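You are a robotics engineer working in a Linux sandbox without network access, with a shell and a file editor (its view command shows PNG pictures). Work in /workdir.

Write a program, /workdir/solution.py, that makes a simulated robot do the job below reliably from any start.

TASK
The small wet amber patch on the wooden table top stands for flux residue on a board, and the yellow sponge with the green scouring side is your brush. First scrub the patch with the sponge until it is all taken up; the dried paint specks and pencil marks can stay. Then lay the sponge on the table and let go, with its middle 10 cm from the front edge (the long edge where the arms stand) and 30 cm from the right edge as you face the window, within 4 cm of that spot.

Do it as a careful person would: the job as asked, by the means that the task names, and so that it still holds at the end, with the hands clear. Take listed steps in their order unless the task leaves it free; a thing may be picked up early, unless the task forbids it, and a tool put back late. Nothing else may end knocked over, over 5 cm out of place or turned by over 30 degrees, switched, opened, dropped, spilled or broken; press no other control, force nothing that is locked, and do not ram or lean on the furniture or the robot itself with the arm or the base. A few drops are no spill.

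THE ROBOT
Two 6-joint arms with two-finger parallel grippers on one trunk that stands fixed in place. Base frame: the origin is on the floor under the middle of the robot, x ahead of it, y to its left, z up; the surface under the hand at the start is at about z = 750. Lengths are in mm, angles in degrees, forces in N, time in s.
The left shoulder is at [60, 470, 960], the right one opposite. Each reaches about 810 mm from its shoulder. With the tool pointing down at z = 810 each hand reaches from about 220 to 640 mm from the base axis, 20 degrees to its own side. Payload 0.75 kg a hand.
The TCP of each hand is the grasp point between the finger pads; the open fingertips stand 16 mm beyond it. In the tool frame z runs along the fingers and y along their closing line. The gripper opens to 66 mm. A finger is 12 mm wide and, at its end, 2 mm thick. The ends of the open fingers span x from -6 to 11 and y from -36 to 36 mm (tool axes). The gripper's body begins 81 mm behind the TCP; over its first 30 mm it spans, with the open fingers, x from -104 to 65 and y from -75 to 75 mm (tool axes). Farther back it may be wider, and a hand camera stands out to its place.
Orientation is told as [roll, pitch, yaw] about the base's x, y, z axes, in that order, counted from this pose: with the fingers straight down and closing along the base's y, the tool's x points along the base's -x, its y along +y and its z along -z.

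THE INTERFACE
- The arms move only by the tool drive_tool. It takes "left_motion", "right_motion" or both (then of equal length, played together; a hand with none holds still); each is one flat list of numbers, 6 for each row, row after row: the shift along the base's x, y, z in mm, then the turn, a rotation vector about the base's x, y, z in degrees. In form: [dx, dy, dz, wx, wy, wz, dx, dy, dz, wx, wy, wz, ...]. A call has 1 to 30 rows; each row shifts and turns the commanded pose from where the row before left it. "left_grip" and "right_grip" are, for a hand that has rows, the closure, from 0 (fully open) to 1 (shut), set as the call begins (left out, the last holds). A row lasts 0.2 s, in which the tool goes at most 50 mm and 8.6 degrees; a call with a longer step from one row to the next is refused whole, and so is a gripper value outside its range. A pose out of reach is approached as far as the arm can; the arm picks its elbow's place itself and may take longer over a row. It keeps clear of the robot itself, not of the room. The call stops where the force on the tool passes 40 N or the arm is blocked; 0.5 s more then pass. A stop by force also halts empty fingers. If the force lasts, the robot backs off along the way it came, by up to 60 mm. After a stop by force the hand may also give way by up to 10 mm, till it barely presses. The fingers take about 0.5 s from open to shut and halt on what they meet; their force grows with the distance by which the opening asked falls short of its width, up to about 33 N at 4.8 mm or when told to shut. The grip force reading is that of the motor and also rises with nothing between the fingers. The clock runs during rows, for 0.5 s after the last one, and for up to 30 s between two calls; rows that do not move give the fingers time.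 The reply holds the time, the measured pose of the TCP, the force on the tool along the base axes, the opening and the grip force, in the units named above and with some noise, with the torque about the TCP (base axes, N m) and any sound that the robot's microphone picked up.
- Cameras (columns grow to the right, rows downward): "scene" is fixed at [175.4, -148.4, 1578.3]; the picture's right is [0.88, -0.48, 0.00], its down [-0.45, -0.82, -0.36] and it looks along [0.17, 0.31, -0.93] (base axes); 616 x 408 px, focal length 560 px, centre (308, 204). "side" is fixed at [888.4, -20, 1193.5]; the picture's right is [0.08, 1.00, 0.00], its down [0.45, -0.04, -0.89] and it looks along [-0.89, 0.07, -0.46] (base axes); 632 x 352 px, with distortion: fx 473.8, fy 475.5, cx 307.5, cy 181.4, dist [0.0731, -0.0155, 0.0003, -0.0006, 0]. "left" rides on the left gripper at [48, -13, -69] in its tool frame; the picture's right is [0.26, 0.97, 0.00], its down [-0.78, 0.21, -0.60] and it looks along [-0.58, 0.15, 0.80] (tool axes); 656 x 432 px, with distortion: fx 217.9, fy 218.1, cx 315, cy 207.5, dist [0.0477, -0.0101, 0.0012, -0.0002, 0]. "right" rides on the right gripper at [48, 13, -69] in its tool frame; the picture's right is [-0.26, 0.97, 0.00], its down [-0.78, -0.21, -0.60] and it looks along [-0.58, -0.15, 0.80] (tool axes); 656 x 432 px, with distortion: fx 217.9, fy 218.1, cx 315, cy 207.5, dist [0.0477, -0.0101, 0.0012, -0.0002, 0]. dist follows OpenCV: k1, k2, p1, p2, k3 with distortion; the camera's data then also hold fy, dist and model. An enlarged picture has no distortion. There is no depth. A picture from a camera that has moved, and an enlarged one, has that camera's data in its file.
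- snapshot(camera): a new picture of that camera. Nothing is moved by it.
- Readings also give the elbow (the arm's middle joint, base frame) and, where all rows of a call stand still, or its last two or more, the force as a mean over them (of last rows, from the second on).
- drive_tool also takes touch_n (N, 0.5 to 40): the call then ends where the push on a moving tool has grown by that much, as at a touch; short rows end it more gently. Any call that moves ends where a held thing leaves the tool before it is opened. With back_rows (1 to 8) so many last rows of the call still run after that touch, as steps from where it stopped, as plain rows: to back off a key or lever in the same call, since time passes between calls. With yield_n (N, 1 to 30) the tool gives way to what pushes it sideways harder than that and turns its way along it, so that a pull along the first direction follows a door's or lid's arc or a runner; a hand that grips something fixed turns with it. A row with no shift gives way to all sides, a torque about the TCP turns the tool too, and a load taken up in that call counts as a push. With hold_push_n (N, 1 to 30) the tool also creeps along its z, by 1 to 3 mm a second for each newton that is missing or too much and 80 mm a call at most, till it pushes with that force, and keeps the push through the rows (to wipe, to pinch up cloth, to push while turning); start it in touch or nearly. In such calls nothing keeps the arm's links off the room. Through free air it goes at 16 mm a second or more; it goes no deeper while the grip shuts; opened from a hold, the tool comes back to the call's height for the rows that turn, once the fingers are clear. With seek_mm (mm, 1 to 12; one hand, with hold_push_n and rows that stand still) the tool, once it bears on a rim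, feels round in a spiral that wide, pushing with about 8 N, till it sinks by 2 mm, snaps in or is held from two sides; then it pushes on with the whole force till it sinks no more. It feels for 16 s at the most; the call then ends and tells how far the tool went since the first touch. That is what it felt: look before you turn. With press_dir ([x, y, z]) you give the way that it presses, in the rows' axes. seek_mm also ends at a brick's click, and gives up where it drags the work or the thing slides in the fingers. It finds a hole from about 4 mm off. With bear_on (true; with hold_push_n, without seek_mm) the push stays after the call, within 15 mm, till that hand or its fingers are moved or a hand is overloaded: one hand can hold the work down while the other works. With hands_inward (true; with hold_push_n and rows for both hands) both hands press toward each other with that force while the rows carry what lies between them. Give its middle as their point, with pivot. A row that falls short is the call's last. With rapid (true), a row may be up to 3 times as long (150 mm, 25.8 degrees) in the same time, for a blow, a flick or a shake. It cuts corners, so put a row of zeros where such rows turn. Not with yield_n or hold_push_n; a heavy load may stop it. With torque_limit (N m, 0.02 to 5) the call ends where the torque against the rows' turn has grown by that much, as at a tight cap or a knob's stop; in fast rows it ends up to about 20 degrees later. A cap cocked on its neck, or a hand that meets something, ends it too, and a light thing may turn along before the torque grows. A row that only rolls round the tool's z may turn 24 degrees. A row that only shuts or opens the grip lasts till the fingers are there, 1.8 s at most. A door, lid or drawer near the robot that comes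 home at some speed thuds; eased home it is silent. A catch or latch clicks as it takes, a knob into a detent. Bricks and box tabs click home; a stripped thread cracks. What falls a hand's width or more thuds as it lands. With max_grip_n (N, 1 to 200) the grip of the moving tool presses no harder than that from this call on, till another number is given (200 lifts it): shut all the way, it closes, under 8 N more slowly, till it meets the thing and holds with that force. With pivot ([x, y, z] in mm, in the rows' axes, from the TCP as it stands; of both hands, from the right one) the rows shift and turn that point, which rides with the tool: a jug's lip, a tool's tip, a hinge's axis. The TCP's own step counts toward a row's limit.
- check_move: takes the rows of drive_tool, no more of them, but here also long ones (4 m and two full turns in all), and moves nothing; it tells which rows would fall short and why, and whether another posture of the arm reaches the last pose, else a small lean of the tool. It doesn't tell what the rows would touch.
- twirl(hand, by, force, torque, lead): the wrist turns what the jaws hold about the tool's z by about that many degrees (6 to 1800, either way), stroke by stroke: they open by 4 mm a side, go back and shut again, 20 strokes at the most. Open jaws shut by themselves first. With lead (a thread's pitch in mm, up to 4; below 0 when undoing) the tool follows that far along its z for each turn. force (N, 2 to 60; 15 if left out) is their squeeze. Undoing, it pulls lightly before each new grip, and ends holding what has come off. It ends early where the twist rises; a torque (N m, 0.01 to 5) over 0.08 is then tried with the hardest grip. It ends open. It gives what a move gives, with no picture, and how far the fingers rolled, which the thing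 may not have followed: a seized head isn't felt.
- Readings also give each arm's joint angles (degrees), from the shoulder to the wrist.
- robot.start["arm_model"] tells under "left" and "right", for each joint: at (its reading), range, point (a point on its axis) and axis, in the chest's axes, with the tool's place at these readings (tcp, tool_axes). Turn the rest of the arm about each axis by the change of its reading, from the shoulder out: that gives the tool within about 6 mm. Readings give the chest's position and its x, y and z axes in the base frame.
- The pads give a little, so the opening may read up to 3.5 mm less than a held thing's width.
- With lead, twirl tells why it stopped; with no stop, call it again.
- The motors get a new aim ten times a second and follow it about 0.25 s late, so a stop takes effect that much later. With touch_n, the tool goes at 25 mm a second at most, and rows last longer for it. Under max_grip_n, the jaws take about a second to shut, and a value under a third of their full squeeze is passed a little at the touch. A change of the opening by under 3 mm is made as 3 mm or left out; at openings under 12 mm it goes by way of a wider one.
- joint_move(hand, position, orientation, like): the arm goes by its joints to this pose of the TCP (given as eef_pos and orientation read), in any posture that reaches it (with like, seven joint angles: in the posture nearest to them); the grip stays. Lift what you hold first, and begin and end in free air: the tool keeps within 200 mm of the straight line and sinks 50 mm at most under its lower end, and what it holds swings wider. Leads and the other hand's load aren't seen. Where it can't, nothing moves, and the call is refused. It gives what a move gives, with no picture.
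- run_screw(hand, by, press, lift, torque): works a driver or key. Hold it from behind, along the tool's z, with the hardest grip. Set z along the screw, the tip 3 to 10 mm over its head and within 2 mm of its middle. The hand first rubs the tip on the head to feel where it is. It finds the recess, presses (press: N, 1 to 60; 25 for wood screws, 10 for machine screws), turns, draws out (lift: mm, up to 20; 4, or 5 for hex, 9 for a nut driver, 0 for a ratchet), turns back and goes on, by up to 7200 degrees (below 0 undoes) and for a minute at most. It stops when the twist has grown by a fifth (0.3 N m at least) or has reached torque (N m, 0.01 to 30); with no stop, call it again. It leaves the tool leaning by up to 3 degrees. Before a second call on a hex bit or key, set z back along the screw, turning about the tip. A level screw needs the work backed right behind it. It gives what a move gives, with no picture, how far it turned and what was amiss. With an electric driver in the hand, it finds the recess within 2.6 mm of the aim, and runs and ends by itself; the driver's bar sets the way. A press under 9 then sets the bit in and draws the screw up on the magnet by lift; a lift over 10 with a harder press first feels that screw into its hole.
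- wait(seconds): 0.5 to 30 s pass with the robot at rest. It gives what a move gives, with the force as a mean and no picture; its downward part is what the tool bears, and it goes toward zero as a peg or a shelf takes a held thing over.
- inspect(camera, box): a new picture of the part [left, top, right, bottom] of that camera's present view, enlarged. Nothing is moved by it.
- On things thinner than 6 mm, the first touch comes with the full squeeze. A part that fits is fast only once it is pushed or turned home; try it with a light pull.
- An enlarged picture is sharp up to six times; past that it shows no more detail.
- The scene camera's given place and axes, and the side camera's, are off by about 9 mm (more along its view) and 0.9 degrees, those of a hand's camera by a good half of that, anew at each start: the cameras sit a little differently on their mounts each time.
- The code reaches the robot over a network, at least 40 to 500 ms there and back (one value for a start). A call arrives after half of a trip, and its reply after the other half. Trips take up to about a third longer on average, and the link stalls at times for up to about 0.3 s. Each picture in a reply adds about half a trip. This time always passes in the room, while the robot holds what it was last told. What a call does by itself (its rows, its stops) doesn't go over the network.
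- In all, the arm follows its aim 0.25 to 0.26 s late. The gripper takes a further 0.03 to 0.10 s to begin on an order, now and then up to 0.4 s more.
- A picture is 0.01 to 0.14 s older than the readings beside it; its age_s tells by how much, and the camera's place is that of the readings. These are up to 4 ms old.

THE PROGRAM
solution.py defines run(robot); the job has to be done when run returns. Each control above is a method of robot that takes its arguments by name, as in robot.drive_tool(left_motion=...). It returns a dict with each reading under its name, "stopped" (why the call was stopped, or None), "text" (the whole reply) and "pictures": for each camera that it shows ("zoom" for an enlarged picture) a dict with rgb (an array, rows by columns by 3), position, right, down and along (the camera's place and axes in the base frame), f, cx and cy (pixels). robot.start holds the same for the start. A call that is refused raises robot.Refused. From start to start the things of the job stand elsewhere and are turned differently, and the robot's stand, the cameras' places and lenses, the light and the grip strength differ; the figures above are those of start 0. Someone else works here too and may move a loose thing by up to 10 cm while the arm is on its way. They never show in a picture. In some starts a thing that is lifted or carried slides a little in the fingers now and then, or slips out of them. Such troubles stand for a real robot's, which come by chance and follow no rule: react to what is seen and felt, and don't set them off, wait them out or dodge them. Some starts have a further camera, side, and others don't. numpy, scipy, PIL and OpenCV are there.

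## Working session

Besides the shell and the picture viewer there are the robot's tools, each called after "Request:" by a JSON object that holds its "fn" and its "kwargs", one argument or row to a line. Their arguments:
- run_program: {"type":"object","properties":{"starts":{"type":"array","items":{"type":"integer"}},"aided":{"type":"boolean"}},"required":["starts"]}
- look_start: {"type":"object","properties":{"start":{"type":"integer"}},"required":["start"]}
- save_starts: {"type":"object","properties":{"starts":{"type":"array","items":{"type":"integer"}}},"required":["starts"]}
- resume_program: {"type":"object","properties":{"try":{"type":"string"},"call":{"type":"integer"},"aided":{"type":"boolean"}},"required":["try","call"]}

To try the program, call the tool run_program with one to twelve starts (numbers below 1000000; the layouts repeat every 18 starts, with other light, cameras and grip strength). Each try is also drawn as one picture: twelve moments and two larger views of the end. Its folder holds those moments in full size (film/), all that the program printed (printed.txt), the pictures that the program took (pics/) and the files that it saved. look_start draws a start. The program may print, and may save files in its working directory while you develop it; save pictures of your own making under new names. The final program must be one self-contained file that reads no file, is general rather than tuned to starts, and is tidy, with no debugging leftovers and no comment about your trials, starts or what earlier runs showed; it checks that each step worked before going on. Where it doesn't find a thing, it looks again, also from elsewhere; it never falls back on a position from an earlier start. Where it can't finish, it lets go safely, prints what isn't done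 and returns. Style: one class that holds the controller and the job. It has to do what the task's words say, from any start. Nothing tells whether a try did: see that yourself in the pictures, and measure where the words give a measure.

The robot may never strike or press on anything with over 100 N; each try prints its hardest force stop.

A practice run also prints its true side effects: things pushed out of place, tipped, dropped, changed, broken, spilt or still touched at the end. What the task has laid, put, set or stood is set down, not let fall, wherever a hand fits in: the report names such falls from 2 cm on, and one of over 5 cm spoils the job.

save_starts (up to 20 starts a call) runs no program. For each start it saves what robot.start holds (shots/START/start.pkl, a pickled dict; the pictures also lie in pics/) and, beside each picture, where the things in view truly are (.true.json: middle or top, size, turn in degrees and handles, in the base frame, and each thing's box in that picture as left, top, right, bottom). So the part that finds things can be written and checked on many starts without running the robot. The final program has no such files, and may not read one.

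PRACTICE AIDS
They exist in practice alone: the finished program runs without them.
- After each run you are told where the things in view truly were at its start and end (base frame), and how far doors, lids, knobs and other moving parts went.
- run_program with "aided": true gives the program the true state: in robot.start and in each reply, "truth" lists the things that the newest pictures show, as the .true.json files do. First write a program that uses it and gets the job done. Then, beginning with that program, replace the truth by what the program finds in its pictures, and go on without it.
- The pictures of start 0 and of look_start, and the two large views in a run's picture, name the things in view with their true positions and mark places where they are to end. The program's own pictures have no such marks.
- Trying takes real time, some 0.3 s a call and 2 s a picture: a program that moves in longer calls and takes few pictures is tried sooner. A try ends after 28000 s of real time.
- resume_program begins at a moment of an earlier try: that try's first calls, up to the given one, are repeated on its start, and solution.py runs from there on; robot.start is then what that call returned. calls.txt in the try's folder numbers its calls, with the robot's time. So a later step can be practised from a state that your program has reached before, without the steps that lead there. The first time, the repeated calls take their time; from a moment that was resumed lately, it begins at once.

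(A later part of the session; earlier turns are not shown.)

View /workdir/v/a.png

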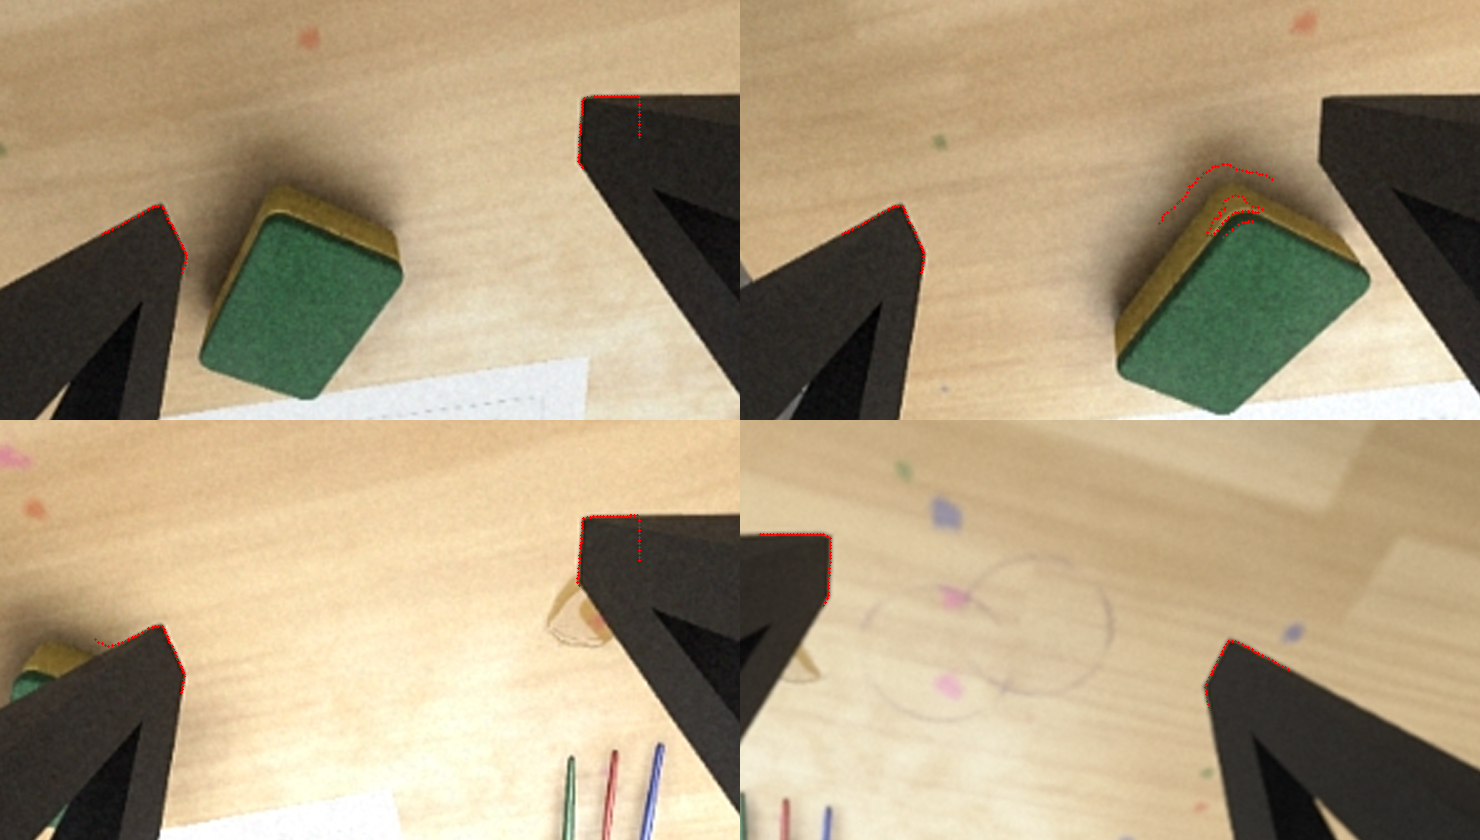

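```bash
cd /workdir && wc -l core.py && sed -n 1,420p core.py
```

```text
869 core.py
"""Scrub the amber patch off the table with the sponge, then lay the sponge on its spot.

Lengths are in mm, angles in degrees, forces in N, all in the robot's base frame.
"""
import cv2
import numpy as np
from scipy.ndimage import median_filter
from scipy.optimize import least_squares
from scipy.spatial.transform import Rotation as Rot

TABLE_Z = 750.0
LENGTH, WIDTH, HEIGHT = 93.5, 63.5, 32.0    # the sponge
FROM_EDGES = np.array([100.0, 300.0])       # where it is to end: from the front and the right edge

SIDE = {"left": 1, "right": -1}
OTHER = {"left": "right", "right": "left"}
TOOL_DOWN = np.diag([-1.0, 1.0, -1.0])      # the tool's axes at orientation zero
FINGERTIP = np.array([0.0, 33.0, -16.0])    # inner edge of the open left finger, from a level hand's TCP
REACH = 580.0                               # from the shoulder, with the fingers straight down
HANDOVER = {"left": np.array([310.0, -10.0]),   # where that hand lays the sponge for the other one
            "right": np.array([310.0, 10.0])}
WORKSPACE = (170.0, -420.0), (640.0, 420.0)
HOVER_Z, PARK_Z = 900.0, 1000.0

GRIP_N = 9.0
GRIP_DEPTH = 20.0                           # of the fingertips under the sponge's top
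LEAN = 15.0                                 # of the hand while its first finger goes down
CARRY = 34.0                                # of the TCP over the lying sponge's middle
SQUASH = 6.5                                # of the held sponge as it is set on the table
PUSH_N = 5.0                                # on the table while scrubbing
STROKE = 45.0                               # to either side of the patch


class SpongeJob:
    def __init__(self, robot):
        self.robot = robot
        self.state = robot.start
        self.mount_error = {}       # hand -> its camera's true place and roll, against the given ones
        self.tilt = {hand: np.zeros(3) for hand in SIDE}    # what a level hand reads, in the arm's plane
        self.sponge = None          # its middle, where it last lay
        self.holder = None
        self.grip_width = None
        self.press_z = None         # TCP height at which the held sponge is pressed on the table
        self.patch = None           # its middle, for the hand that scrubs
        self.patch_in_scene = None  # its corners, for the scene camera
        self.dbg=[] #DEV

    # ---------------------------------------------------------------- moving

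    def pose(self, hand):
        return (np.array(self.state[hand + "_eef_pos"], float),
                Rot.from_euler("xyz", self.state[hand + "_orientation"], degrees=True))

    @staticmethod
    def turned(yaw):
        return Rot.from_euler("z", yaw, degrees=True)

    @staticmethod
    def yaw_of(attitude):
        return attitude.as_euler("xyz", degrees=True)[2]

    @staticmethod
    def from_shoulder(hand, place):
        return np.array([place[0] - 60.0, place[1] - 470.0 * SIDE[hand], 0.0])

    def outward(self, hand, place):
        return self.from_shoulder(hand, place) / np.linalg.norm(self.from_shoulder(hand, place))

    def beyond_reach(self, hand, place):
        return np.linalg.norm(self.from_shoulder(hand, place)) - REACH

    def nearest_hand(self, place):
        return min(SIDE, key=lambda hand: self.beyond_reach(hand, place))

    def bearing(self, hand, place):
        x, y, _ = self.from_shoulder(hand, place)
        return np.degrees(np.arctan2(y, x))

    def level(self, hand, place, yaw=0.0):
        """The orientation reading at which the fingers truly point straight down there."""
        tilt = self.turned(self.bearing(hand, place)).apply(self.tilt[hand])
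        return Rot.from_rotvec(tilt) * self.turned(yaw)

    def drive(self, hand, rows, grip=None, **options):
        """One call; true if it ran to its end."""
        options[hand + "_motion"] = [float(v) for v in np.ravel(rows)]
        if grip is not None:
            options[hand + "_grip"] = grip
        self.state = self.robot.drive_tool(**options)
        if self.state["stopped"]: st(self,hand,'STOP') #DEV
        return not self.state["stopped"]

    def shift(self, hand, step, turn=(0, 0, 0), pace=30.0):
        count = int(np.clip(np.ceil(max(np.linalg.norm(step) / pace, np.linalg.norm(turn) / 7.0)), 1, 28))
        return self.drive(hand, [np.r_[step, turn] / count] * count + [np.zeros(6)] * 2)

    def move(self, hand, place, attitude, within=5.0, tries=3, pace=30.0):
        """Go by what is still missing, as the joints' friction eats part of each step."""
        for _ in range(tries):
            here, now = self.pose(hand)
            step, turn = place - here, (attitude * now.inv()).as_rotvec(degrees=True)
            if np.linalg.norm(step * [1, 1, 0.5]) < within and np.linalg.norm(turn) < 1.0 + within / 2:
                break
            if not self.shift(hand, step, turn, pace):
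                return False
        return True

    def edge_on(self, hand, place, attitude, tries=6, pace=8.0):
        """Close in on a pose only ever downward and outward; a joint that reverses makes the hand jump."""
        outward = self.outward(hand, place)
        turn = (attitude * self.pose(hand)[1].inv()).as_rotvec(degrees=True)
        for attempt in range(tries):
            step = place - self.pose(hand)[0]
            step -= outward * min(step @ outward, 0.0) + [0.0, 0.0, max(step[2], 0.0)]
            if attempt and np.linalg.norm(step * [1, 1, 0.7]) < 1.8:
                break
            if not self.shift(hand, step, turn * (attempt == 0), pace):
                return False
        return True

    def rise(self, hand, z=HOVER_Z - 30):
        here, attitude = self.pose(hand)
        if here[2] < z - 15:
            self.move(hand, np.r_[here[:2], z], attitude, within=8.0, tries=2)

    def park(self, hand):
        self.rise(hand)
        self.move(hand, np.array([300.0, 400.0 * SIDE[hand], PARK_Z]), self.turned(0), within=25.0, tries=2, pace=40.0)

    def hover(self, hand, spot, z=HOVER_Z, yaw=0.0):
        """Bring the empty hand over the table, with the other one out of its way."""
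        self.park(OTHER[hand])
        self.rise(hand)
        spot = spot[:2] - self.outward(hand, spot)[:2] * max(self.beyond_reach(hand, spot), 0.0)
        return self.move(hand, np.r_[spot, z], self.level(hand, spot, yaw), within=8.0, tries=2, pace=40.0)

    def is_clear(self, hand, place, attitude):
        """Whether the arm can come straight down to this pose."""
        here, now = self.pose(hand)
        turn = (attitude * now.inv()).as_rotvec(degrees=True)
        rows = [[0, 0, HOVER_Z - here[2], 0, 0, 0],
                [*(place[:2] - here[:2]), 0, *turn],
                [0, 0, place[2] - HOVER_Z, 0, 0, 0]]
        reply = self.robot.check_move(**{hand + "_motion": [float(v) for v in np.ravel(rows)]})
        return "every row is in reach" in reply["text"]

    # ---------------------------------------------------------------- camera geometry

    def look(self, camera, box=None):
        if box is None:
            view = dict(self.robot.snapshot(camera=camera)["pictures"][camera])
        else:
            view = dict(self.robot.inspect(camera=camera, box=box)["pictures"]["zoom"])
        view["axes"] = np.array([view["right"], view["down"], view["along"]], float)
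        view["position"] = np.array(view["position"], float)
        if camera in self.mount_error:
            view["position"] += self.pose(camera)[1].apply(TOOL_DOWN @ self.mount_error[camera][:3])
            view["axes"] = self.turned(self.mount_error[camera][3]).as_matrix() @ view["axes"]
        return view

    def search(self, sight):
        """What a look at the whole table shows: from the fixed cameras, or else from the hands."""
        for hand in SIDE:
            self.park(hand)
        for camera in ("scene", "side"):
            found = sight(self.look(camera)) if camera in self.robot.start["pictures"] else None
            if found is not None:
                return found, camera
        for hand, side in SIDE.items():
            for spot in ((330.0, 40.0), (330.0, 220.0), (450.0, 130.0), (250.0, 100.0)):
                self.hover(hand, np.array(spot) * [1, side], PARK_Z)
                found = sight(self.look(hand))
                if found is not None:
                    return found, hand
        return None, None

    @staticmethod
    def lens(view):
        matrix = np.array([[view["f"], 0, view["cx"]], [0, view.get("fy", view["f"]), view["cy"]], [0, 0, 1.0]])
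        return matrix, np.array(view.get("dist", np.zeros(5)), float)

    def slopes(self, view, pixels):
        return cv2.undistortPoints(np.array(pixels, float).reshape(-1, 1, 2), *self.lens(view)).reshape(-1, 2)

    def on_level(self, view, pixels, z):
        slopes = self.slopes(view, pixels)
        rays = np.c_[slopes, np.ones(len(slopes))] @ view["axes"]
        return view["position"] + rays * ((z - view["position"][2]) / np.minimum(rays[:, 2:], -1e-3))

    def project(self, view, points):
        seen = (np.reshape(points, (-1, 3)) - view["position"]) @ view["axes"].T
        x, y = seen[:, :2].T / np.maximum(seen[:, 2], 1e-3)
        matrix, (k1, k2, p1, p2, k3) = self.lens(view)
        r2 = np.minimum(x * x + y * y, 4.0)
        gain = 1 + r2 * (k1 + r2 * (k2 + r2 * k3))
        bent = np.c_[x * gain + 2 * p1 * x * y + p2 * (r2 + 2 * x * x),
                     y * gain + p1 * (r2 + 2 * y * y) + 2 * p2 * x * y]
        return np.clip(bent * matrix.diagonal()[:2] + matrix[:2, 2], -1e4, 1e4)

    def plan(self, view, low, high, cell, blur):
        """The table top's red, green and blue from above (rows along x), and each cell's x and y."""
        cells = np.stack(np.meshgrid(np.arange(low[0], high[0], cell), np.arange(low[1], high[1], cell),
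                                     indexing="ij"), axis=-1)
        points = np.c_[cells.reshape(-1, 2), np.full(cells.size // 2, TABLE_Z)]
        pixels = self.project(view, points).reshape(cells.shape).astype(np.float32)
        top = cv2.remap(view["rgb"], pixels, None, cv2.INTER_LINEAR).astype(np.float32)
        return (*cv2.split(cv2.GaussianBlur(top, (0, 0), blur / cell) + 4), cells)

    @staticmethod
    def square(size):
        return np.ones((size, size), np.uint8)

    def outline(self, field):
        """The rim of the largest area where the field is positive, to a third of a pixel."""
        fine = cv2.resize(field.astype(np.float32), None, fx=3, fy=3, interpolation=cv2.INTER_CUBIC)
        mask = cv2.morphologyEx((fine > 0).astype(np.uint8), cv2.MORPH_OPEN, self.square(5))
        found = cv2.findContours(mask, cv2.RETR_EXTERNAL, cv2.CHAIN_APPROX_NONE)[0]
        if not found:
            return np.zeros((0, 2))
        return (max(found, key=cv2.contourArea)[:, 0] + 0.5) / 3 - 0.5

    @staticmethod
    def off_silhouette(view, solid, slopes):
        """By how many pixels the sight lines miss the silhouette of a convex solid."""
        seen = (solid - view["position"]) @ view["axes"].T
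        flat = seen[:, :2] / np.maximum(seen[:, 2:], 1.0)
        hull = flat[cv2.convexHull((flat * 1000).astype(np.float32), returnPoints=False)[:, 0]]
        edges = np.roll(hull, -1, axis=0) - hull
        normals = edges[:, ::-1] * [1, -1] / (np.linalg.norm(edges, axis=1)[:, None] + 1e-12)
        return (slopes @ normals.T - (hull * normals).sum(1)).max(1) * view["f"]

    def fit_fingertips(self, hand, view):
        """The camera's mount error as the open fingertips show it, and the misfit in pixels."""
        place, attitude = self.pose(hand)
        tool = attitude.as_matrix() @ TOOL_DOWN
        local = dict(view, position=(view["position"] - place) @ tool, axes=view["axes"] @ tool)
        red, green, _ = cv2.split(cv2.GaussianBlur(view["rgb"].astype(np.float32), (0, 0), 0.7))
        light = np.maximum(red, green) + 2 * np.maximum(green - red - 8, 0)
        solids, rims, tips = [], [], []
        for side in (-1, 1):
            solids.append(np.array([[x, side * y, 16.0] for x in (8.3, -1.4) for y in (33.0, 34.3)]
                                   + [[x, side * y, -14.0] for x in (14.8, -7.4) for y in (33.0, 46.3)]))
            left, top = np.maximum(self.project(local, solids[-1][0])[0].astype(int) - 60, 0)
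            window = light[top:top + 120, left:left + 120]
            rim = self.outline(np.percentile(window, [4, 60]).mean() - window) + [left, top]
            if len(rim) < 50:
                return np.zeros(4), np.inf
            tips.append(rim[np.argmax(rim @ [-0.6 * side, -0.8])])
            rims.append(self.slopes(view, rim[np.linalg.norm(rim - tips[-1], axis=1) < 28][::4]))

        def off_tips(error):
            return (self.project(local, [solid[0] - error for solid in solids]) - tips).ravel()

        def off_rims(error):
            rolled = dict(local, axes=self.turned(error[3]).as_matrix() @ local["axes"])
            return np.concatenate([self.off_silhouette(rolled, solid - error[:3], rim)
                                   for solid, rim in zip(solids, rims)])

        fit = least_squares(off_rims, np.r_[least_squares(off_tips, np.zeros(3)).x, 0.0], loss="soft_l1")
        print('  fingertips',hand,fit.x.round(1),np.sqrt(np.mean(fit.fun ** 2)).round(2)) #DEV
        return fit.x, np.sqrt(np.mean(fit.fun ** 2)) if np.all(np.abs(fit.x) < [25, 25, 25, 3]) else np.inf

    def calibrate(self):
        """Learn how each hand's camera sits, from where its fingertips stand out against bare table."""
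        for hand, side in SIDE.items():
            fits = []
            for x, y in ((270.0, 150.0), (260.0, 240.0), (270.0, 50.0), (340.0, 200.0), (340.0, 100.0)):
                self.hover(hand, np.array([x, y * side]))
                self.drive(hand, np.zeros((3, 6)), grip=0.0)
                fits.append(self.fit_fingertips(hand, self.look(hand)))
                if fits[-1][1] < 0.3:
                    break
            error, misfit = min(fits, key=lambda fit: fit[1])
            if misfit < 1.0:
                self.mount_error[hand] = error

    # ---------------------------------------------------------------- seeing the sponge

    @staticmethod
    def scouring_pad():
        """Points round the green pad, from the sponge's middle."""
        radius, points = 7.6, []
        for quarter, corner in enumerate([(1, 1), (-1, 1), (-1, -1), (1, -1)]):
            centre = corner * (np.array([LENGTH, WIDTH]) / 2 - radius)
            for angle in np.radians(90 * quarter + np.linspace(0, 90, 6)):
                x, y = centre + radius * np.array([np.cos(angle), np.sin(angle)])
                points += [[x, y, HEIGHT / 2 - 1], [x, y, HEIGHT / 2 - 6]]
        return np.array(points)

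    def sight_sponge(self, view):
        """The pad's rough middle and yaw and the sight lines to its free rim, or None."""
        red, green, blue = cv2.split(cv2.GaussianBlur(view["rgb"].astype(np.float32), (0, 0), 0.8))
        mask = ((green > 1.2 * red + 4) & (green > 1.05 * blue + 2)).astype(np.uint8)
        _, labels, stats, _ = cv2.connectedComponentsWithStats(cv2.morphologyEx(mask, cv2.MORPH_OPEN, self.square(3)))
        for label in 1 + np.argsort(-stats[1:, cv2.CC_STAT_AREA])[:4]:
            seed = labels == label
            level = 0.2 * np.median((green - red)[seed])
            paler = cv2.connectedComponents((seed | (green - red > level) & (green > blue + 2)).astype(np.uint8))[1]
            near = cv2.dilate((paler == paler[seed][0]).astype(np.uint8), self.square(5)) > 0
            rim = self.outline(np.where(near, green - red - level, -level))
            if len(rim) < 100:
                continue
            top = self.on_level(view, rim, TABLE_Z + HEIGHT)[:, :2].astype(np.float32)
            middle, size, angle = cv2.minAreaRect(top)
            if not (0.3 < cv2.contourArea(top) / (LENGTH * WIDTH) < 2.4 and max(size) < 190 and 130 < middle[0] < 680):
                continue
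            rows, columns = red.shape
            u, v = np.round(rim).astype(int).clip(0, [columns - 1, rows - 1]).T
            beside = cv2.dilate(red, self.square(7))[v, u]
            free = (u > 2) & (u < columns - 3) & (v > 2) & (v < rows - 3) & (beside > 0.45 * np.percentile(beside, 75))
            if free.mean() > 0.4:
                rim = rim[free]
                return (np.r_[middle, TABLE_Z + HEIGHT / 2], angle + 90 * (size[0] < size[1]),
                        self.slopes(view, rim[::max(1, len(rim) // 200)]))
        return None

    def measure_sponge(self, hand, view=None, z=None):
        """The sponge's middle and attitude in this hand's readings, or None; given z, it is taken to lie flat."""
        view = view or self.look(hand)
        sighting = self.sight_sponge(view)
        if sighting is None:
            print('  ',hand,self.state['clock'],'no sighting') #DEV
            return None
        middle, yaw, slopes = sighting
        free = np.ones(6)
        if z is not None:
            middle[2], free[2:5] = z, 0.0
        now, pad = self.yaw_of(self.pose(hand)[1]), self.scouring_pad()
        start = self.level(hand, middle, now + (yaw - now + 90) % 180 - 90)

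        def placed(x):
            return middle + (x * free)[:3], Rot.from_rotvec((x * free)[3:], degrees=True) * start

        def misfit(x):
            place, attitude = placed(x)
            return np.r_[self.off_silhouette(view, attitude.apply(pad) + place, slopes), x[2] / 15, x[3:5] / 5]

        fit = least_squares(misfit, np.zeros(6), loss="soft_l1")
        p,R=self.pose(hand); f=placed(fit.x); print('  ',hand,self.state['clock'],'sponge',f[0].round(1),f[1].as_euler('xyz',degrees=True).round(1),'rms',np.sqrt(np.mean(fit.fun ** 2)).round(2),'in hand',R.inv().apply(f[0]-p).round(1),(R.inv()*f[1]).as_euler('xyz',degrees=True).round(1)) #DEV
        if np.sqrt(np.mean(fit.fun ** 2)) > (1.2 if z is None else 3.0):
            return None
        return placed(fit.x)

    def fills_hand(self, hand, view):
        """Whether the green pad looks as large as it would at the fingertips."""
        here, attitude = self.pose(hand)
        cells = np.mgrid[-60:61:2, -46:47:2, -16:-15].reshape(3, -1).T.astype(float)
        u, v = np.round(self.project(view, here + attitude.apply(cells))).astype(int).T
        red, green, _ = view["rgb"][v.clip(0, view["rgb"].shape[0] - 1), u.clip(0, view["rgb"].shape[1] - 1)].T
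        print('fills',np.sum(green > 1.2 * red + 4) * 4.0 / (LENGTH * WIDTH)) #DEV
        return np.sum(green > 1.2 * red + 4) * 4.0 > 0.85 * LENGTH * WIDTH

    def lies_flat(self, hand, seen):
        return seen[1].apply([0, 0, 1]) @ self.level(hand, seen[0]).apply([0, 0, 1]) > np.cos(np.radians(6.0))

    def learn_tilt(self, hand, seen):
        place, attitude = seen
        tilt = (attitude * self.turned(-self.yaw_of(attitude))).as_rotvec()
        if np.linalg.norm(tilt) < np.radians(10.0):
            self.tilt[hand] = self.turned(-self.bearing(hand, place)).apply(tilt)

    def sight_standing(self, view):
        """For a sponge that stands on a long side: its middle and the way from its green face to its yellow one."""
        red, green, blue = cv2.split(cv2.GaussianBlur(view["rgb"].astype(np.float32), (0, 0), 0.8) + 4)
        wood = (red > 1.16 * blue) & (red > green) & (red > 50)
        if not wood.any():
            return None
        yellower, redder = (field - np.median(field[wood]) for field in np.log([green / blue, red / green]))
        foam = self.outline(((yellower > 0.22) & (redder < -0.015) & (red > 0.95 * green)) - 0.5)
        if len(foam) < 100:
            return None
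        top = self.on_level(view, foam, TABLE_Z + WIDTH)[:, :2].astype(np.float32)
        middle, size, angle = cv2.minAreaRect(top)
        near = cv2.polylines(np.zeros(red.shape, np.uint8), [foam.astype(np.int32)], True, 1, 9) > 0
        pad = np.argwhere(near & (green > 1.2 * red))[:, ::-1]
        if not (70 < max(size) < 130 and 15 < min(size) < 58 and len(pad) > 20 and 130 < middle[0] < 680):
            return None
        across = self.turned(angle + 90 * (size[0] > size[1])).apply([1.0, 0.0, 0.0])
        middle = np.r_[middle, TABLE_Z + HEIGHT / 2]
        return middle, across * np.sign(across @ (middle - self.on_level(view, pad, TABLE_Z + WIDTH).mean(0)))

    def find_sponge(self):
        if self.sponge is None:
            sighting, _ = self.search(lambda view: self.sight_sponge(view) or self.sight_standing(view))
            if sighting is None:
                raise RuntimeError("the sponge is nowhere to be seen")
            self.sponge = sighting[0]

    # ---------------------------------------------------------------- seeing the patch

    def sight_patch(self, view, low=WORKSPACE[0], high=WORKSPACE[1]):
        """The corners of the box round the amber area that lies on open wood, or None."""
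        cell = 1.5
        red, green, blue, cells = self.plan(view, low, high, cell, 1.5)
        colour = np.log(np.dstack([green / blue, red / green, red]))
        wood = (red > 1.16 * blue) & (red > green) & (red > 50)
        if not wood.any():
            return None
        wood &= np.all(np.abs(colour - np.median(colour[wood], axis=0)) < [0.14, 0.14, 0.7], axis=2)
        weight = cv2.GaussianBlur(wood.astype(np.float32), (0, 0), 12.0)[..., None]
        around = cv2.GaussianBlur(colour * wood[..., None], (0, 0), 12.0) / (weight + 1e-6)
        yellower, redder, lighter = cv2.split(colour - around)
        amber = ((yellower > 0.13) & (yellower < 0.6) & (redder > -0.02) & (redder < 0.06 + 0.6 * yellower)
                 & (lighter < 0.03) & (lighter > -0.55))
        mask = cv2.morphologyEx(amber.astype(np.uint8), cv2.MORPH_OPEN, self.square(3))
        _, labels, stats, _ = cv2.connectedComponentsWithStats(cv2.morphologyEx(mask, cv2.MORPH_CLOSE, self.square(7)))
        for label in 1 + np.argsort(-stats[1:, cv2.CC_STAT_AREA]):
            area, span = stats[label, cv2.CC_STAT_AREA] * cell ** 2, stats[label, 2:4].max() * cell
            if 300 < area < 3500 and span < 90:
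                blob = (labels == label).astype(np.uint8)
                ring = cv2.dilate(blob, self.square(19)) > cv2.dilate(blob, self.square(7))
                if (wood & ~amber)[ring].mean() > 0.78:
                    print('  patch',cells[blob>0].mean(0).round(),np.ptp(cells[blob>0],axis=0),area) #DEV
                    return np.array([cells[blob > 0].min(0), cells[blob > 0].max(0)])
        return None

    def find_patch(self):
        """Find the patch from afar, then fix it in the readings of the hand that will scrub it."""
        corners, camera = self.search(self.sight_patch)
        if corners is None:
```

```bash
cd /workdir && sed -n 420,1000p core.py
```

```text
        if corners is None:
            return False
        if camera == "scene":
            self.patch_in_scene = corners
        self.patch = corners.mean(0)
        hand, best = self.nearest_hand(self.patch), 0.0
        for aside, z in (((0, 0), 920.0), ((0, 0), 850.0), ((25, 0), 850.0), ((0, 40), 880.0), ((-30, -30), 900.0)):
            self.hover(hand, self.patch + aside, z)
            close = self.sight_patch(self.look(hand), self.patch - 120, self.patch + 120)
            if close is None:
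                continue
            share = min(np.prod(close[1] - close[0]) / np.prod(corners[1] - corners[0]), 1.0)
            if share > best - 0.15:
                self.patch, best = close.mean(0), share
                if share > 0.75 and z < 900:
                    break
        return True

    def residue(self, view, corners):
        """The cells within the corners that are still amber or wet; None if the view of them is not free."""
        cell, margin = 0.75, 28.0
        red, green, blue, cells = self.plan(view, corners[0] - margin, corners[1] + margin, cell, 1.0)
        inside = np.all((cells > corners[0] - 12) & (cells < corners[1] + 12), axis=2)
        if np.mean((red > 1.1 * blue) & (red > 0.95 * green) & (red > 0.6 * np.percentile(red, 90))) < 0.95:
            return None
        yellower, redder, lighter = (field - median_filter(field, size=(3, 51))     # along the wood's grain
                                     for field in np.log([green / blue, red / green, green]))
        noise = 1.5 * np.median(np.abs(yellower))
        amber = (yellower > max(0.035, 5 * noise)) & (redder > -0.005)
        paint = cv2.dilate((np.abs(redder) > max(0.018, 4 * noise)).astype(np.uint8), self.square(5)) > 0
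        film = ((lighter < -0.035) & ~paint) | (lighter > 0.07)
        film = cv2.morphologyEx(film.astype(np.uint8), cv2.MORPH_OPEN, self.square(3)) > 0
        print('  residue noise %.4f amber %d film %d maxyellow %.3f'%(noise,(amber&inside).sum(),(film&inside).sum(),yellower[inside].max())) #DEV
        if (amber & inside).sum() * cell ** 2 < 3.0 and (film & inside).sum() * cell ** 2 < 20.0:
            return np.zeros((0, 2))
        return cells[(amber | film) & inside]

    def look_for_residue(self, hand):
        """Where, from the patch's middle, something is left (no rows if nothing is); None if it can't be seen."""
        if self.patch_in_scene is not None:
            middle = self.patch_in_scene.mean(0)
            for aside in ((-30.0, 190.0), (-40.0, 300.0)):
                if not self.carry(hand, self.patch + np.array(aside) * [1, SIDE[hand]]):
                    return None
                scene = self.robot.start["pictures"]["scene"]
                size = np.array(scene["rgb"].shape[1::-1])
                at = self.project(self.look("scene"), np.r_[middle, TABLE_Z])[0]
                corner = np.clip(at - size / 8, 0, size - size // 4).astype(int)
                box = np.r_[corner, corner + size // 4].tolist()
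                left = self.residue(self.look("scene", box), self.patch_in_scene)
                if left is not None:
                    return left - middle
        for aside in ((25.0, -125.0), (-130.0, 0.0)):
            if not self.carry(hand, self.patch + np.array(aside) * [1, SIDE[hand]]):
                return None
            left = self.residue(self.look(hand), self.patch + [[-22.0], [22.0]])
            if left is not None:
                return left - self.patch
        return None

    # ---------------------------------------------------------------- seeing the table's edges

    def edge_distance(self, view, seen, axis):
        """How far the table goes on from the sponge's middle, down the x or y axis; None if no edge shows.

        Sponge and edge are in one picture, so the errors of the arm's readings all but drop out.
        """
        place, attitude = seen
        righting = self.turned(self.yaw_of(attitude)) * attitude.inv()
        view = dict(view, axes=righting.apply(view["axes"]),
                    position=righting.apply(view["position"] - place) + [0, 0, TABLE_Z + HEIGHT / 2])
        low, high = np.full(2, -180.0), np.full(2, 180.0)
        low[axis], high[axis] = -FROM_EDGES[axis] - 220.0, 60.0
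        red, green, blue, cells = (np.moveaxis(field, axis, 0) for field in self.plan(view, low, high, 1.0, 1.2))
        cells = np.roll(cells, axis, axis=2)
        warmth = np.log(red / blue)
        lit = (red > 70) & (red > green) & (cells[..., 0] > -0.5 * FROM_EDGES[axis])
        if lit.sum() < 2000:
            return None
        wood = (warmth > np.percentile(warmth[lit], 60) - 0.17) & (red > 22)
        wood = cv2.morphologyEx(wood.astype(np.uint8), cv2.MORPH_OPEN, self.square(7))
        labels = cv2.connectedComponents(wood)[1]
        table = np.isin(labels, labels[lit & (wood > 0)])
        last = table.argmax(0)
        columns = np.flatnonzero(last > 0)
        rim = cells[last[columns], columns]
        self.dbg=(np.dstack([blue,green,red]),table) #DEV
        support, distance = 60, None
        for slope in np.radians(np.arange(-7.0, 7.1, 0.5)):
            distances = -rim @ [np.cos(slope), np.sin(slope)]
            close = np.abs(distances[:, None] - distances) < 2.0
            if close.size and close.sum(1).max() > support:
                support, distance = close.sum(1).max(), distances[close[close.sum(1).argmax()]].mean()
                sl=np.degrees(slope) #DEV
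        print('  edge',axis,support,distance and round(distance,1),distance and round(sl,1)) #DEV
        return distance

    def survey(self):
        """How far the lying sponge is from the front and the right edge, or None if it is not where it lay."""
        hand = "right"
        self.find_sponge()
        for z in (HOVER_Z, HOVER_Z - 40):
            self.hover(hand, self.sponge, z)
            seen = self.measure_sponge(hand)
            self.sponge = seen and seen[0]
            if seen is None or self.beyond_reach(hand, self.sponge) > 30.0:
                return None
            self.learn_tilt(hand, seen)
        x, y, z = self.sponge
        # The camera looks back toward the robot; for the front edge from so low that it sees under the base plate.
        stands = ([(max(390.0, x + 70), y - 40, 832.0), (max(420.0, x + 90), y - 70, 848.0), (x + 60, y - 30, 900.0)],
                  [(x + 10, y - 160, 950.0), (x - 10, y - 200, 1000.0), (x + 40, y - 120, 1000.0)])
        distances = [None, None]
        for axis in (1, 0):
            for stand in np.array(stands[axis]):
                self.hover(hand, stand, max(stand[2], HOVER_Z), 175.0)
                self.move(hand, stand, self.level(hand, stand, 175.0))
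                view = self.look(hand)
                seen = self.measure_sponge(hand, view, z)
                distances[axis] = seen and self.edge_distance(view, seen, axis)
                if distances[axis] is not None:
                    break
            else:
                return None
        print('SURVEY',self.sponge.round(1),np.round(distances,1)) #DEV
        return np.array(distances)

    # ---------------------------------------------------------------- taking the sponge

    def fetch(self, target):
        """Get the sponge into a hand that reaches the target, passing it over the table if need be."""
        hand, tries = self.nearest_hand(target), 0
        for _ in range(24):
            if not self.holds():
                self.find_sponge()
                able = [one for one in (hand, OTHER[hand]) if self.beyond_reach(one, self.sponge) < -10.0]
                self.pick(able[tries // 6 % len(able)] if able else self.nearest_hand(self.sponge))
                tries += 1
            elif self.holder == hand or self.beyond_reach(self.holder, target) < -10.0:
                return self.holder
            else:
                self.lay(HANDOVER[self.holder])
                tries = 0
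        raise RuntimeError("the sponge could not be taken")

    def pick(self, hand):
        """One try at the sponge: take it up, or else find it again or bring it to where it can be taken."""
        print('PICK',hand,self.sponge.round()) #DEV
        self.hover(hand, self.sponge)
        seen = self.measure_sponge(hand)
        if seen is None:
            self.hover(hand, self.sponge - [30.0, 0.0, 0.0], PARK_Z - 30)
            view = self.look(hand)
            standing = None if self.measure_sponge(hand, view) else self.sight_standing(view)
            sighting = standing or self.sight_sponge(view)
            self.sponge = sighting and sighting[0]
            if standing and self.beyond_reach(hand, self.sponge) < 10.0:
                self.tip_flat(hand, *standing)
            return
        self.learn_tilt(hand, seen)
        place = self.sponge = seen[0]
        attitude = self.level(hand, place, (self.yaw_of(seen[1]) + 90 + 10 * SIDE[hand]) % 180 - 90 - 10 * SIDE[hand])
        side = -1 if attitude.apply([0, 1, 0]) @ self.outward(hand, place) > 0 else 1
        if self.beyond_reach(hand, place) > 0.0:
            if self.nearest_hand(place) == hand:
                self.slide(hand, place, -self.outward(hand, place))
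        elif not all(self.is_clear(hand, *self.beside(hand, place - [8.0, 0.0, 0.0], attitude, side, *stage))
                     for stage in ((12.0, 10.0, LEAN, 10.0), (-6.0, 24.0, 0.0, 0.0))):
            self.slide(hand, place, np.array([1.0, 0.0, 0.0]))
        elif self.straddle(hand, attitude, side) or not self.withdraw(hand):
            self.grip(hand)
            if self.holds():
                self.carry(hand, self.pose(hand)[0], self.yaw_of(self.pose(hand)[1]))

    def tip_flat(self, hand, place, way):
        """Nudge a sponge that has come to stand on its side back onto its yellow face."""
        print("The sponge stands on its side; laying it flat.")
        start = np.r_[place[:2], TABLE_Z + WIDTH + 5.0] - 50.0 * way
        self.hover(hand, start)
        self.drive(hand, np.zeros((4, 6)), grip=0.95)
        if self.edge_on(hand, start, self.level(hand, start)):
            self.shift(hand, 85.0 * way, pace=6.0)
            self.sponge = place + 45.0 * way
        self.rise(hand)
        self.drive(hand, np.zeros((4, 6)), grip=0.0)

    def slide(self, hand, place, way):
        """Draw a sponge that lies too near the robot or too far from it a little into the open.

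        A light touch behind its middle and a short stroke keep it from rolling over.
        """
        print('SLIDE',hand,place.round()) #DEV
        pitch = np.arcsin(np.clip((self.beyond_reach(hand, place) + 40.0) / 170.0, 0.0, 0.65))
        attitude = (Rot.from_rotvec(pitch * np.cross(self.outward(hand, place), [0.0, 0.0, 1.0]))
                    * self.level(hand, place, self.bearing(hand, place) if pitch > 0 else 0.0))
        self.drive(hand, np.zeros((3, 6)), grip=0.6)
        for behind in (13.0, 7.0, 1.0, -6.0, -14.0):
            on_top = place - behind * way + [0.0, 0.0, HEIGHT / 2] - attitude.apply(FINGERTIP * [1, 0, 1])
            if self.is_clear(hand, on_top - 4.0 * way - [0, 0, 4], attitude):
                break
        if (self.move(hand, on_top + [0, 0, 40] - 4.0 * self.outward(hand, place), attitude, within=3.0)
                and self.edge_on(hand, on_top - [0, 0, 4], attitude)):
            st(self,hand,'on top') #DEV
            self.shift(hand, 28.0 * way, pace=6.0)
            st(self,hand,'drawn') #DEV
            self.sponge = place + 20.0 * way
        self.rise(hand)
        self.drive(hand, np.zeros((3, 6)), grip=0.0)

    def beside(self, hand, place, attitude, side, gap, depth, lean, short):
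        """The pose that puts one fingertip a gap off the sponge's long side, short of its middle."""
        leaning = attitude * Rot.from_euler("x", -side * lean, degrees=True)
        along = -short * (attitude.apply([1.0, 0.0, 0.0]) @ self.outward(hand, place))
        tip = place + attitude.apply([along, side * (WIDTH / 2 + gap), HEIGHT / 2 - depth])
        return tip - leaning.apply(FINGERTIP * [1, side, 1]), leaning

    def straddle(self, hand, attitude, side):
        """Get the open fingers down past the sponge's long sides.

        They clear it by less than the arm can be steered, so the hand leans, nudges
        the sponge with its lower finger and rights itself round that fingertip.
        """
        def stage(gap, depth, lean, short):
            return self.beside(hand, self.sponge, attitude, side, gap, depth, lean, short)

        for approach, where in ((self.move, (22.0, -60.0, LEAN, 20.0)), (self.edge_on, (15.0, -14.0, LEAN, 12.0))):
            for _ in range(3):
                seen = approach(hand, *stage(*where), pace=15.0) and self.measure_sponge(hand)
                if not seen:
                    return False
                moved = np.linalg.norm(seen[0] - self.sponge)
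                self.sponge, attitude = seen
                if moved < 8.0:
                    break
                if moved > 25.0 or approach == self.edge_on:
                    return False
        if not self.lies_flat(hand, seen):
            return False
        self.learn_tilt(hand, seen)
        if not (self.edge_on(hand, *stage(8.0, 8.5, LEAN, 6.0))
                and self.trace(hand,seen) #DEV
                and self.edge_on(hand, *stage(-2.0, 8.5, LEAN, 3.0), tries=3, pace=5.0)
                and self.trace(hand,seen) #DEV
                and self.edge_on(hand, *stage(-5.0, 10.5, 0.0, -2.0), tries=1, pace=1.5)):
            return False
        self.trace(hand,seen) #DEV
        up = attitude.apply([0.0, 0.0, 1.0])
        here, now = self.pose(hand)
        if not self.edge_on(hand, here + up * (HEIGHT - GRIP_DEPTH - (here - self.sponge) @ up), now, pace=4.0):
            return False
        for nudges_left in (3, 2, 1, 0):
            seen = self.measure_sponge(hand)
            if seen is None:
                return False
            here, now = self.pose(hand)
            along, across, below = now.inv().apply(seen[0] - here)
            depth = HEIGHT + below
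            if abs(along) > 16.0 or abs(across) > 4.5:
                return False
            if depth > GRIP_DEPTH - 3.0 and self.lies_flat(hand, seen) or not nudges_left:
                self.sponge = seen[0]
                return depth > GRIP_DEPTH - 5.0
            self.shift(hand, -3.5 * up)

    def trace(self,hand,f): #DEV
        p,R=self.pose(hand); print('tips',*[(f[1].inv().apply(p+R.apply(FINGERTIP*[1,q,1])-f[0])*[1,q,-1]-[0,WIDTH/2,-HEIGHT/2])[1:].round().astype(int) for q in (1,-1)]); return True #DEV
 #DEV
    def grip(self, hand):
        self.drive(hand, np.zeros((6, 6)), grip=1.0, max_grip_n=GRIP_N)
        self.drive(hand, np.zeros((10, 6)))
        self.holder = hand
        self.grip_width = self.state[hand + "_gripper_width"]
        self.press_z = np.clip(self.pose(hand)[0][2] - SQUASH, self.sponge[2] + 4.5, self.sponge[2] + 8.5)
        st(self,hand,'gripped') #DEV

    def let_go(self, hand):
        """Open the fingers and leave the sponge; if it clings to them, take hold of it again."""
        self.drive(hand, np.zeros((6, 6)), grip=0.0)
        self.holder = None
        self.sponge[:2] = self.pose(hand)[0][:2]
        if not self.withdraw(hand):
            self.grip(hand)

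    def holds(self):
        """Whether the sponge sits well between the fingers; if it does not, they let go of it low down."""
        hand = self.holder
        if hand and not max(20.0, 0.65 * self.grip_width) < self.state[hand + "_gripper_width"] < 62.0:
            print("The sponge has slipped; taking it up anew.")
            st(self,hand,'slipped') #DEV
            here, attitude = self.pose(hand)
            if self.state[hand + "_gripper_width"] > 5.0:
                self.edge_on(hand, np.r_[here[:2], self.sponge[2] + HEIGHT / 2 + 4.0], attitude)
            self.let_go(hand)
        return self.holder is not None

    # ---------------------------------------------------------------- using it and laying it down

    def carry(self, hand, spot, yaw=0.0):
        """Take the sponge over the spot, low above the table; true if it is still held there."""
        there = self.move(hand, np.r_[spot[:2], self.sponge[2] + CARRY], self.level(hand, spot, yaw), 4.0, pace=20.0)
        st(self,hand,'carried') #DEV
        return self.holds() and there

    def scrub(self, hand, spot):
        """Rub to and fro over the spot and lift the sponge off; true if enough strokes bore on the table.

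        The strokes begin in the air and sink till the force has risen; they keep the joints' friction steady.
        """
        if not self.carry(hand, spot):
            return False
        stroke = [[0, way * STROKE / 3, 0, 0, 0, 0] for way in [1] * 3 + [-1] * 6 + [1] * 3]
        sink, unloaded, pressed = 6.0, np.inf, 0
        for _ in range(18):
            done = self.drive(hand, [[0, 0, -sink, 0, 0, 0]] + stroke)
            st(self,hand,'scrubbed') #DEV
            if not (self.holds() and done):
                return False
            lift = self.state[hand + "_ft_force"][2]
            unloaded = min(unloaded, lift)
            bears = lift - unloaded > PUSH_N or self.pose(hand)[0][2] < self.press_z - 5.0
            sink = 0.0 if bears else 6.0 if lift - unloaded < PUSH_N / 2 else 3.0
            pressed += bears
            if pressed == 4:
                return self.carry(hand, self.pose(hand)[0])
        return False

    def lay(self, spot):
        """Set the sponge down and leave it, with the fingers closing across the arm's plane.

        The joints' slack moves a rising hand within that plane, so it can't brush the sponge then.
        """
        hand = self.holder
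        for ahead, askew in ((0, 0), (6, 0), (12, 0), (18, 0), (18, 15), (18, 30), (12, 45), (0, 70)):
            there = spot[:2] + [ahead, 0.0]
            yaw = self.bearing(hand, there) + askew * SIDE[hand]
            if self.is_clear(hand, np.r_[there, self.press_z], self.level(hand, there, yaw)):
                break
        print('LAY',hand,spot.round(),ahead,askew) #DEV
        if not self.carry(hand, there, yaw):
            return False
        self.move(hand, np.r_[there, self.press_z + 1.0], self.level(hand, there, yaw), within=1.5, tries=7, pace=6.0)
        st(self,hand,'down') #DEV
        rest, attitude = self.pose(hand)
        if not self.holds() or rest[2] > self.press_z + 9.0:
            return False
        for _ in range(10):     # take up the slack while the fingers are still shut
            here, now = self.pose(hand)
            if here[2] > rest[2] + 1.0:
                break
            self.shift(hand, np.r_[rest[:2] - here[:2], 4.0], (attitude * now.inv()).as_rotvec(degrees=True))
        st(self,hand,'slack') #DEV
        self.let_go(hand)
        return self.holder is None

    def withdraw(self, hand):
        """Raise the open hand; if the sponge comes along, bring it back down and return false."""
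        low, attitude = self.pose(hand)
        if low[2] < self.sponge[2] + HEIGHT + 6.0:
            self.move(hand, np.r_[low[:2], self.sponge[2] + HEIGHT + 14.0], attitude, within=3.0, tries=4, pace=7.0)
            view = self.look(hand)
            seen = self.measure_sponge(hand, view)
            here, now = self.pose(hand)
            if seen:
                off = now.inv().apply(seen[0] - here)
                lifted = off[2] > 2.0 - HEIGHT or not self.lies_flat(hand, seen)
                caught = lifted and np.all(np.abs(off[:2]) < [35, 14])
            else:
                caught = self.fills_hand(hand, view)
            if caught:
                print("The sponge clings to the fingers; setting it down again.")
                self.move(hand, low, attitude, within=2.0, tries=5, pace=7.0)
                return False
            if seen:
                self.sponge = seen[0]
        self.rise(hand)
        return True

    # ---------------------------------------------------------------- the job

    def clean(self):
        """Scrub till a close look shows nothing left of the patch."""
        self.calibrate()
        if not self.find_patch():
            print("The patch is not to be seen; looking under the sponge.")
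            self.find_sponge()
            self.fetch(self.sponge)
            self.lay(np.array([300.0, self.sponge[1] - 140.0 * np.sign(self.sponge[1] + 60.0)]))
            if self.holds() or not self.find_patch():
                raise RuntimeError("the patch is nowhere to be seen")
        aside = np.zeros(2)
        for attempt in range(8):
            hand = self.fetch(self.patch)
            left = self.look_for_residue(hand) if self.scrub(hand, self.patch + aside) else None
            if left is not None:
                if len(left) == 0:
                    return
                print("Some of the patch is left; scrubbing on.")
                aside = np.clip(left.mean(0), -15.0, 15.0)
            if attempt % 2 and self.holds():    # a fresh grip may bear better
                self.lay(HANDOVER[hand])
        raise RuntimeError("the patch could not be seen to be all gone")

    def has_stayed(self):
        """Whether the sponge is still where it was measured once both hands have left."""
        sighting, _ = self.search(self.sight_sponge)
        return sighting is not None and np.linalg.norm(sighting[0] - self.sponge) < 55.0

    def put_away(self):
        """Lay the sponge down, measure it against the table's edges and move it till it is on its spot."""
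        target = HANDOVER["left"]
        for attempts_left in range(9, -1, -1):
            if self.holds() and not self.lay(target):
                continue
            distances = self.survey()
            if distances is None:
                target = HANDOVER["left"]
            elif np.linalg.norm(distances - FROM_EDGES) < 24.0 and self.has_stayed():
                print("The sponge lies %.0f mm from the front edge and %.0f mm from the right edge." % tuple(distances))
                return
            else:
                target = self.sponge[:2] + FROM_EDGES - distances
            if attempts_left:
                self.fetch(target)
        raise RuntimeError("the sponge could not be seen to lie on its spot")

    def finish(self):
        """Leave the sponge on the table and the hands clear of it."""
        for _ in range(3):
            if self.holds():
                self.lay(self.pose(self.holder)[0])
        if self.holder:
            self.drive(self.holder, np.zeros((6, 6)), grip=0.0)
            self.holder = None
        for hand in SIDE:
            self.park(hand)

    def run(self):
        """Do the job; the sponge is put away even if the scrubbing could not be finished."""
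        undone = []
        for step, name in ((self.clean, "scrubbing the patch away"), (self.put_away, "laying the sponge on its spot")):
            try:
                step()
            except (RuntimeError, ValueError, self.robot.Refused) as trouble:
                undone.append("%s (%s)" % (name, trouble))
        self.finish()
        print("Not done: " + "; ".join(undone) if undone else "Done: the patch is gone and the sponge is on its spot.")


def run(robot):
    SpongeJob(robot).run()
```

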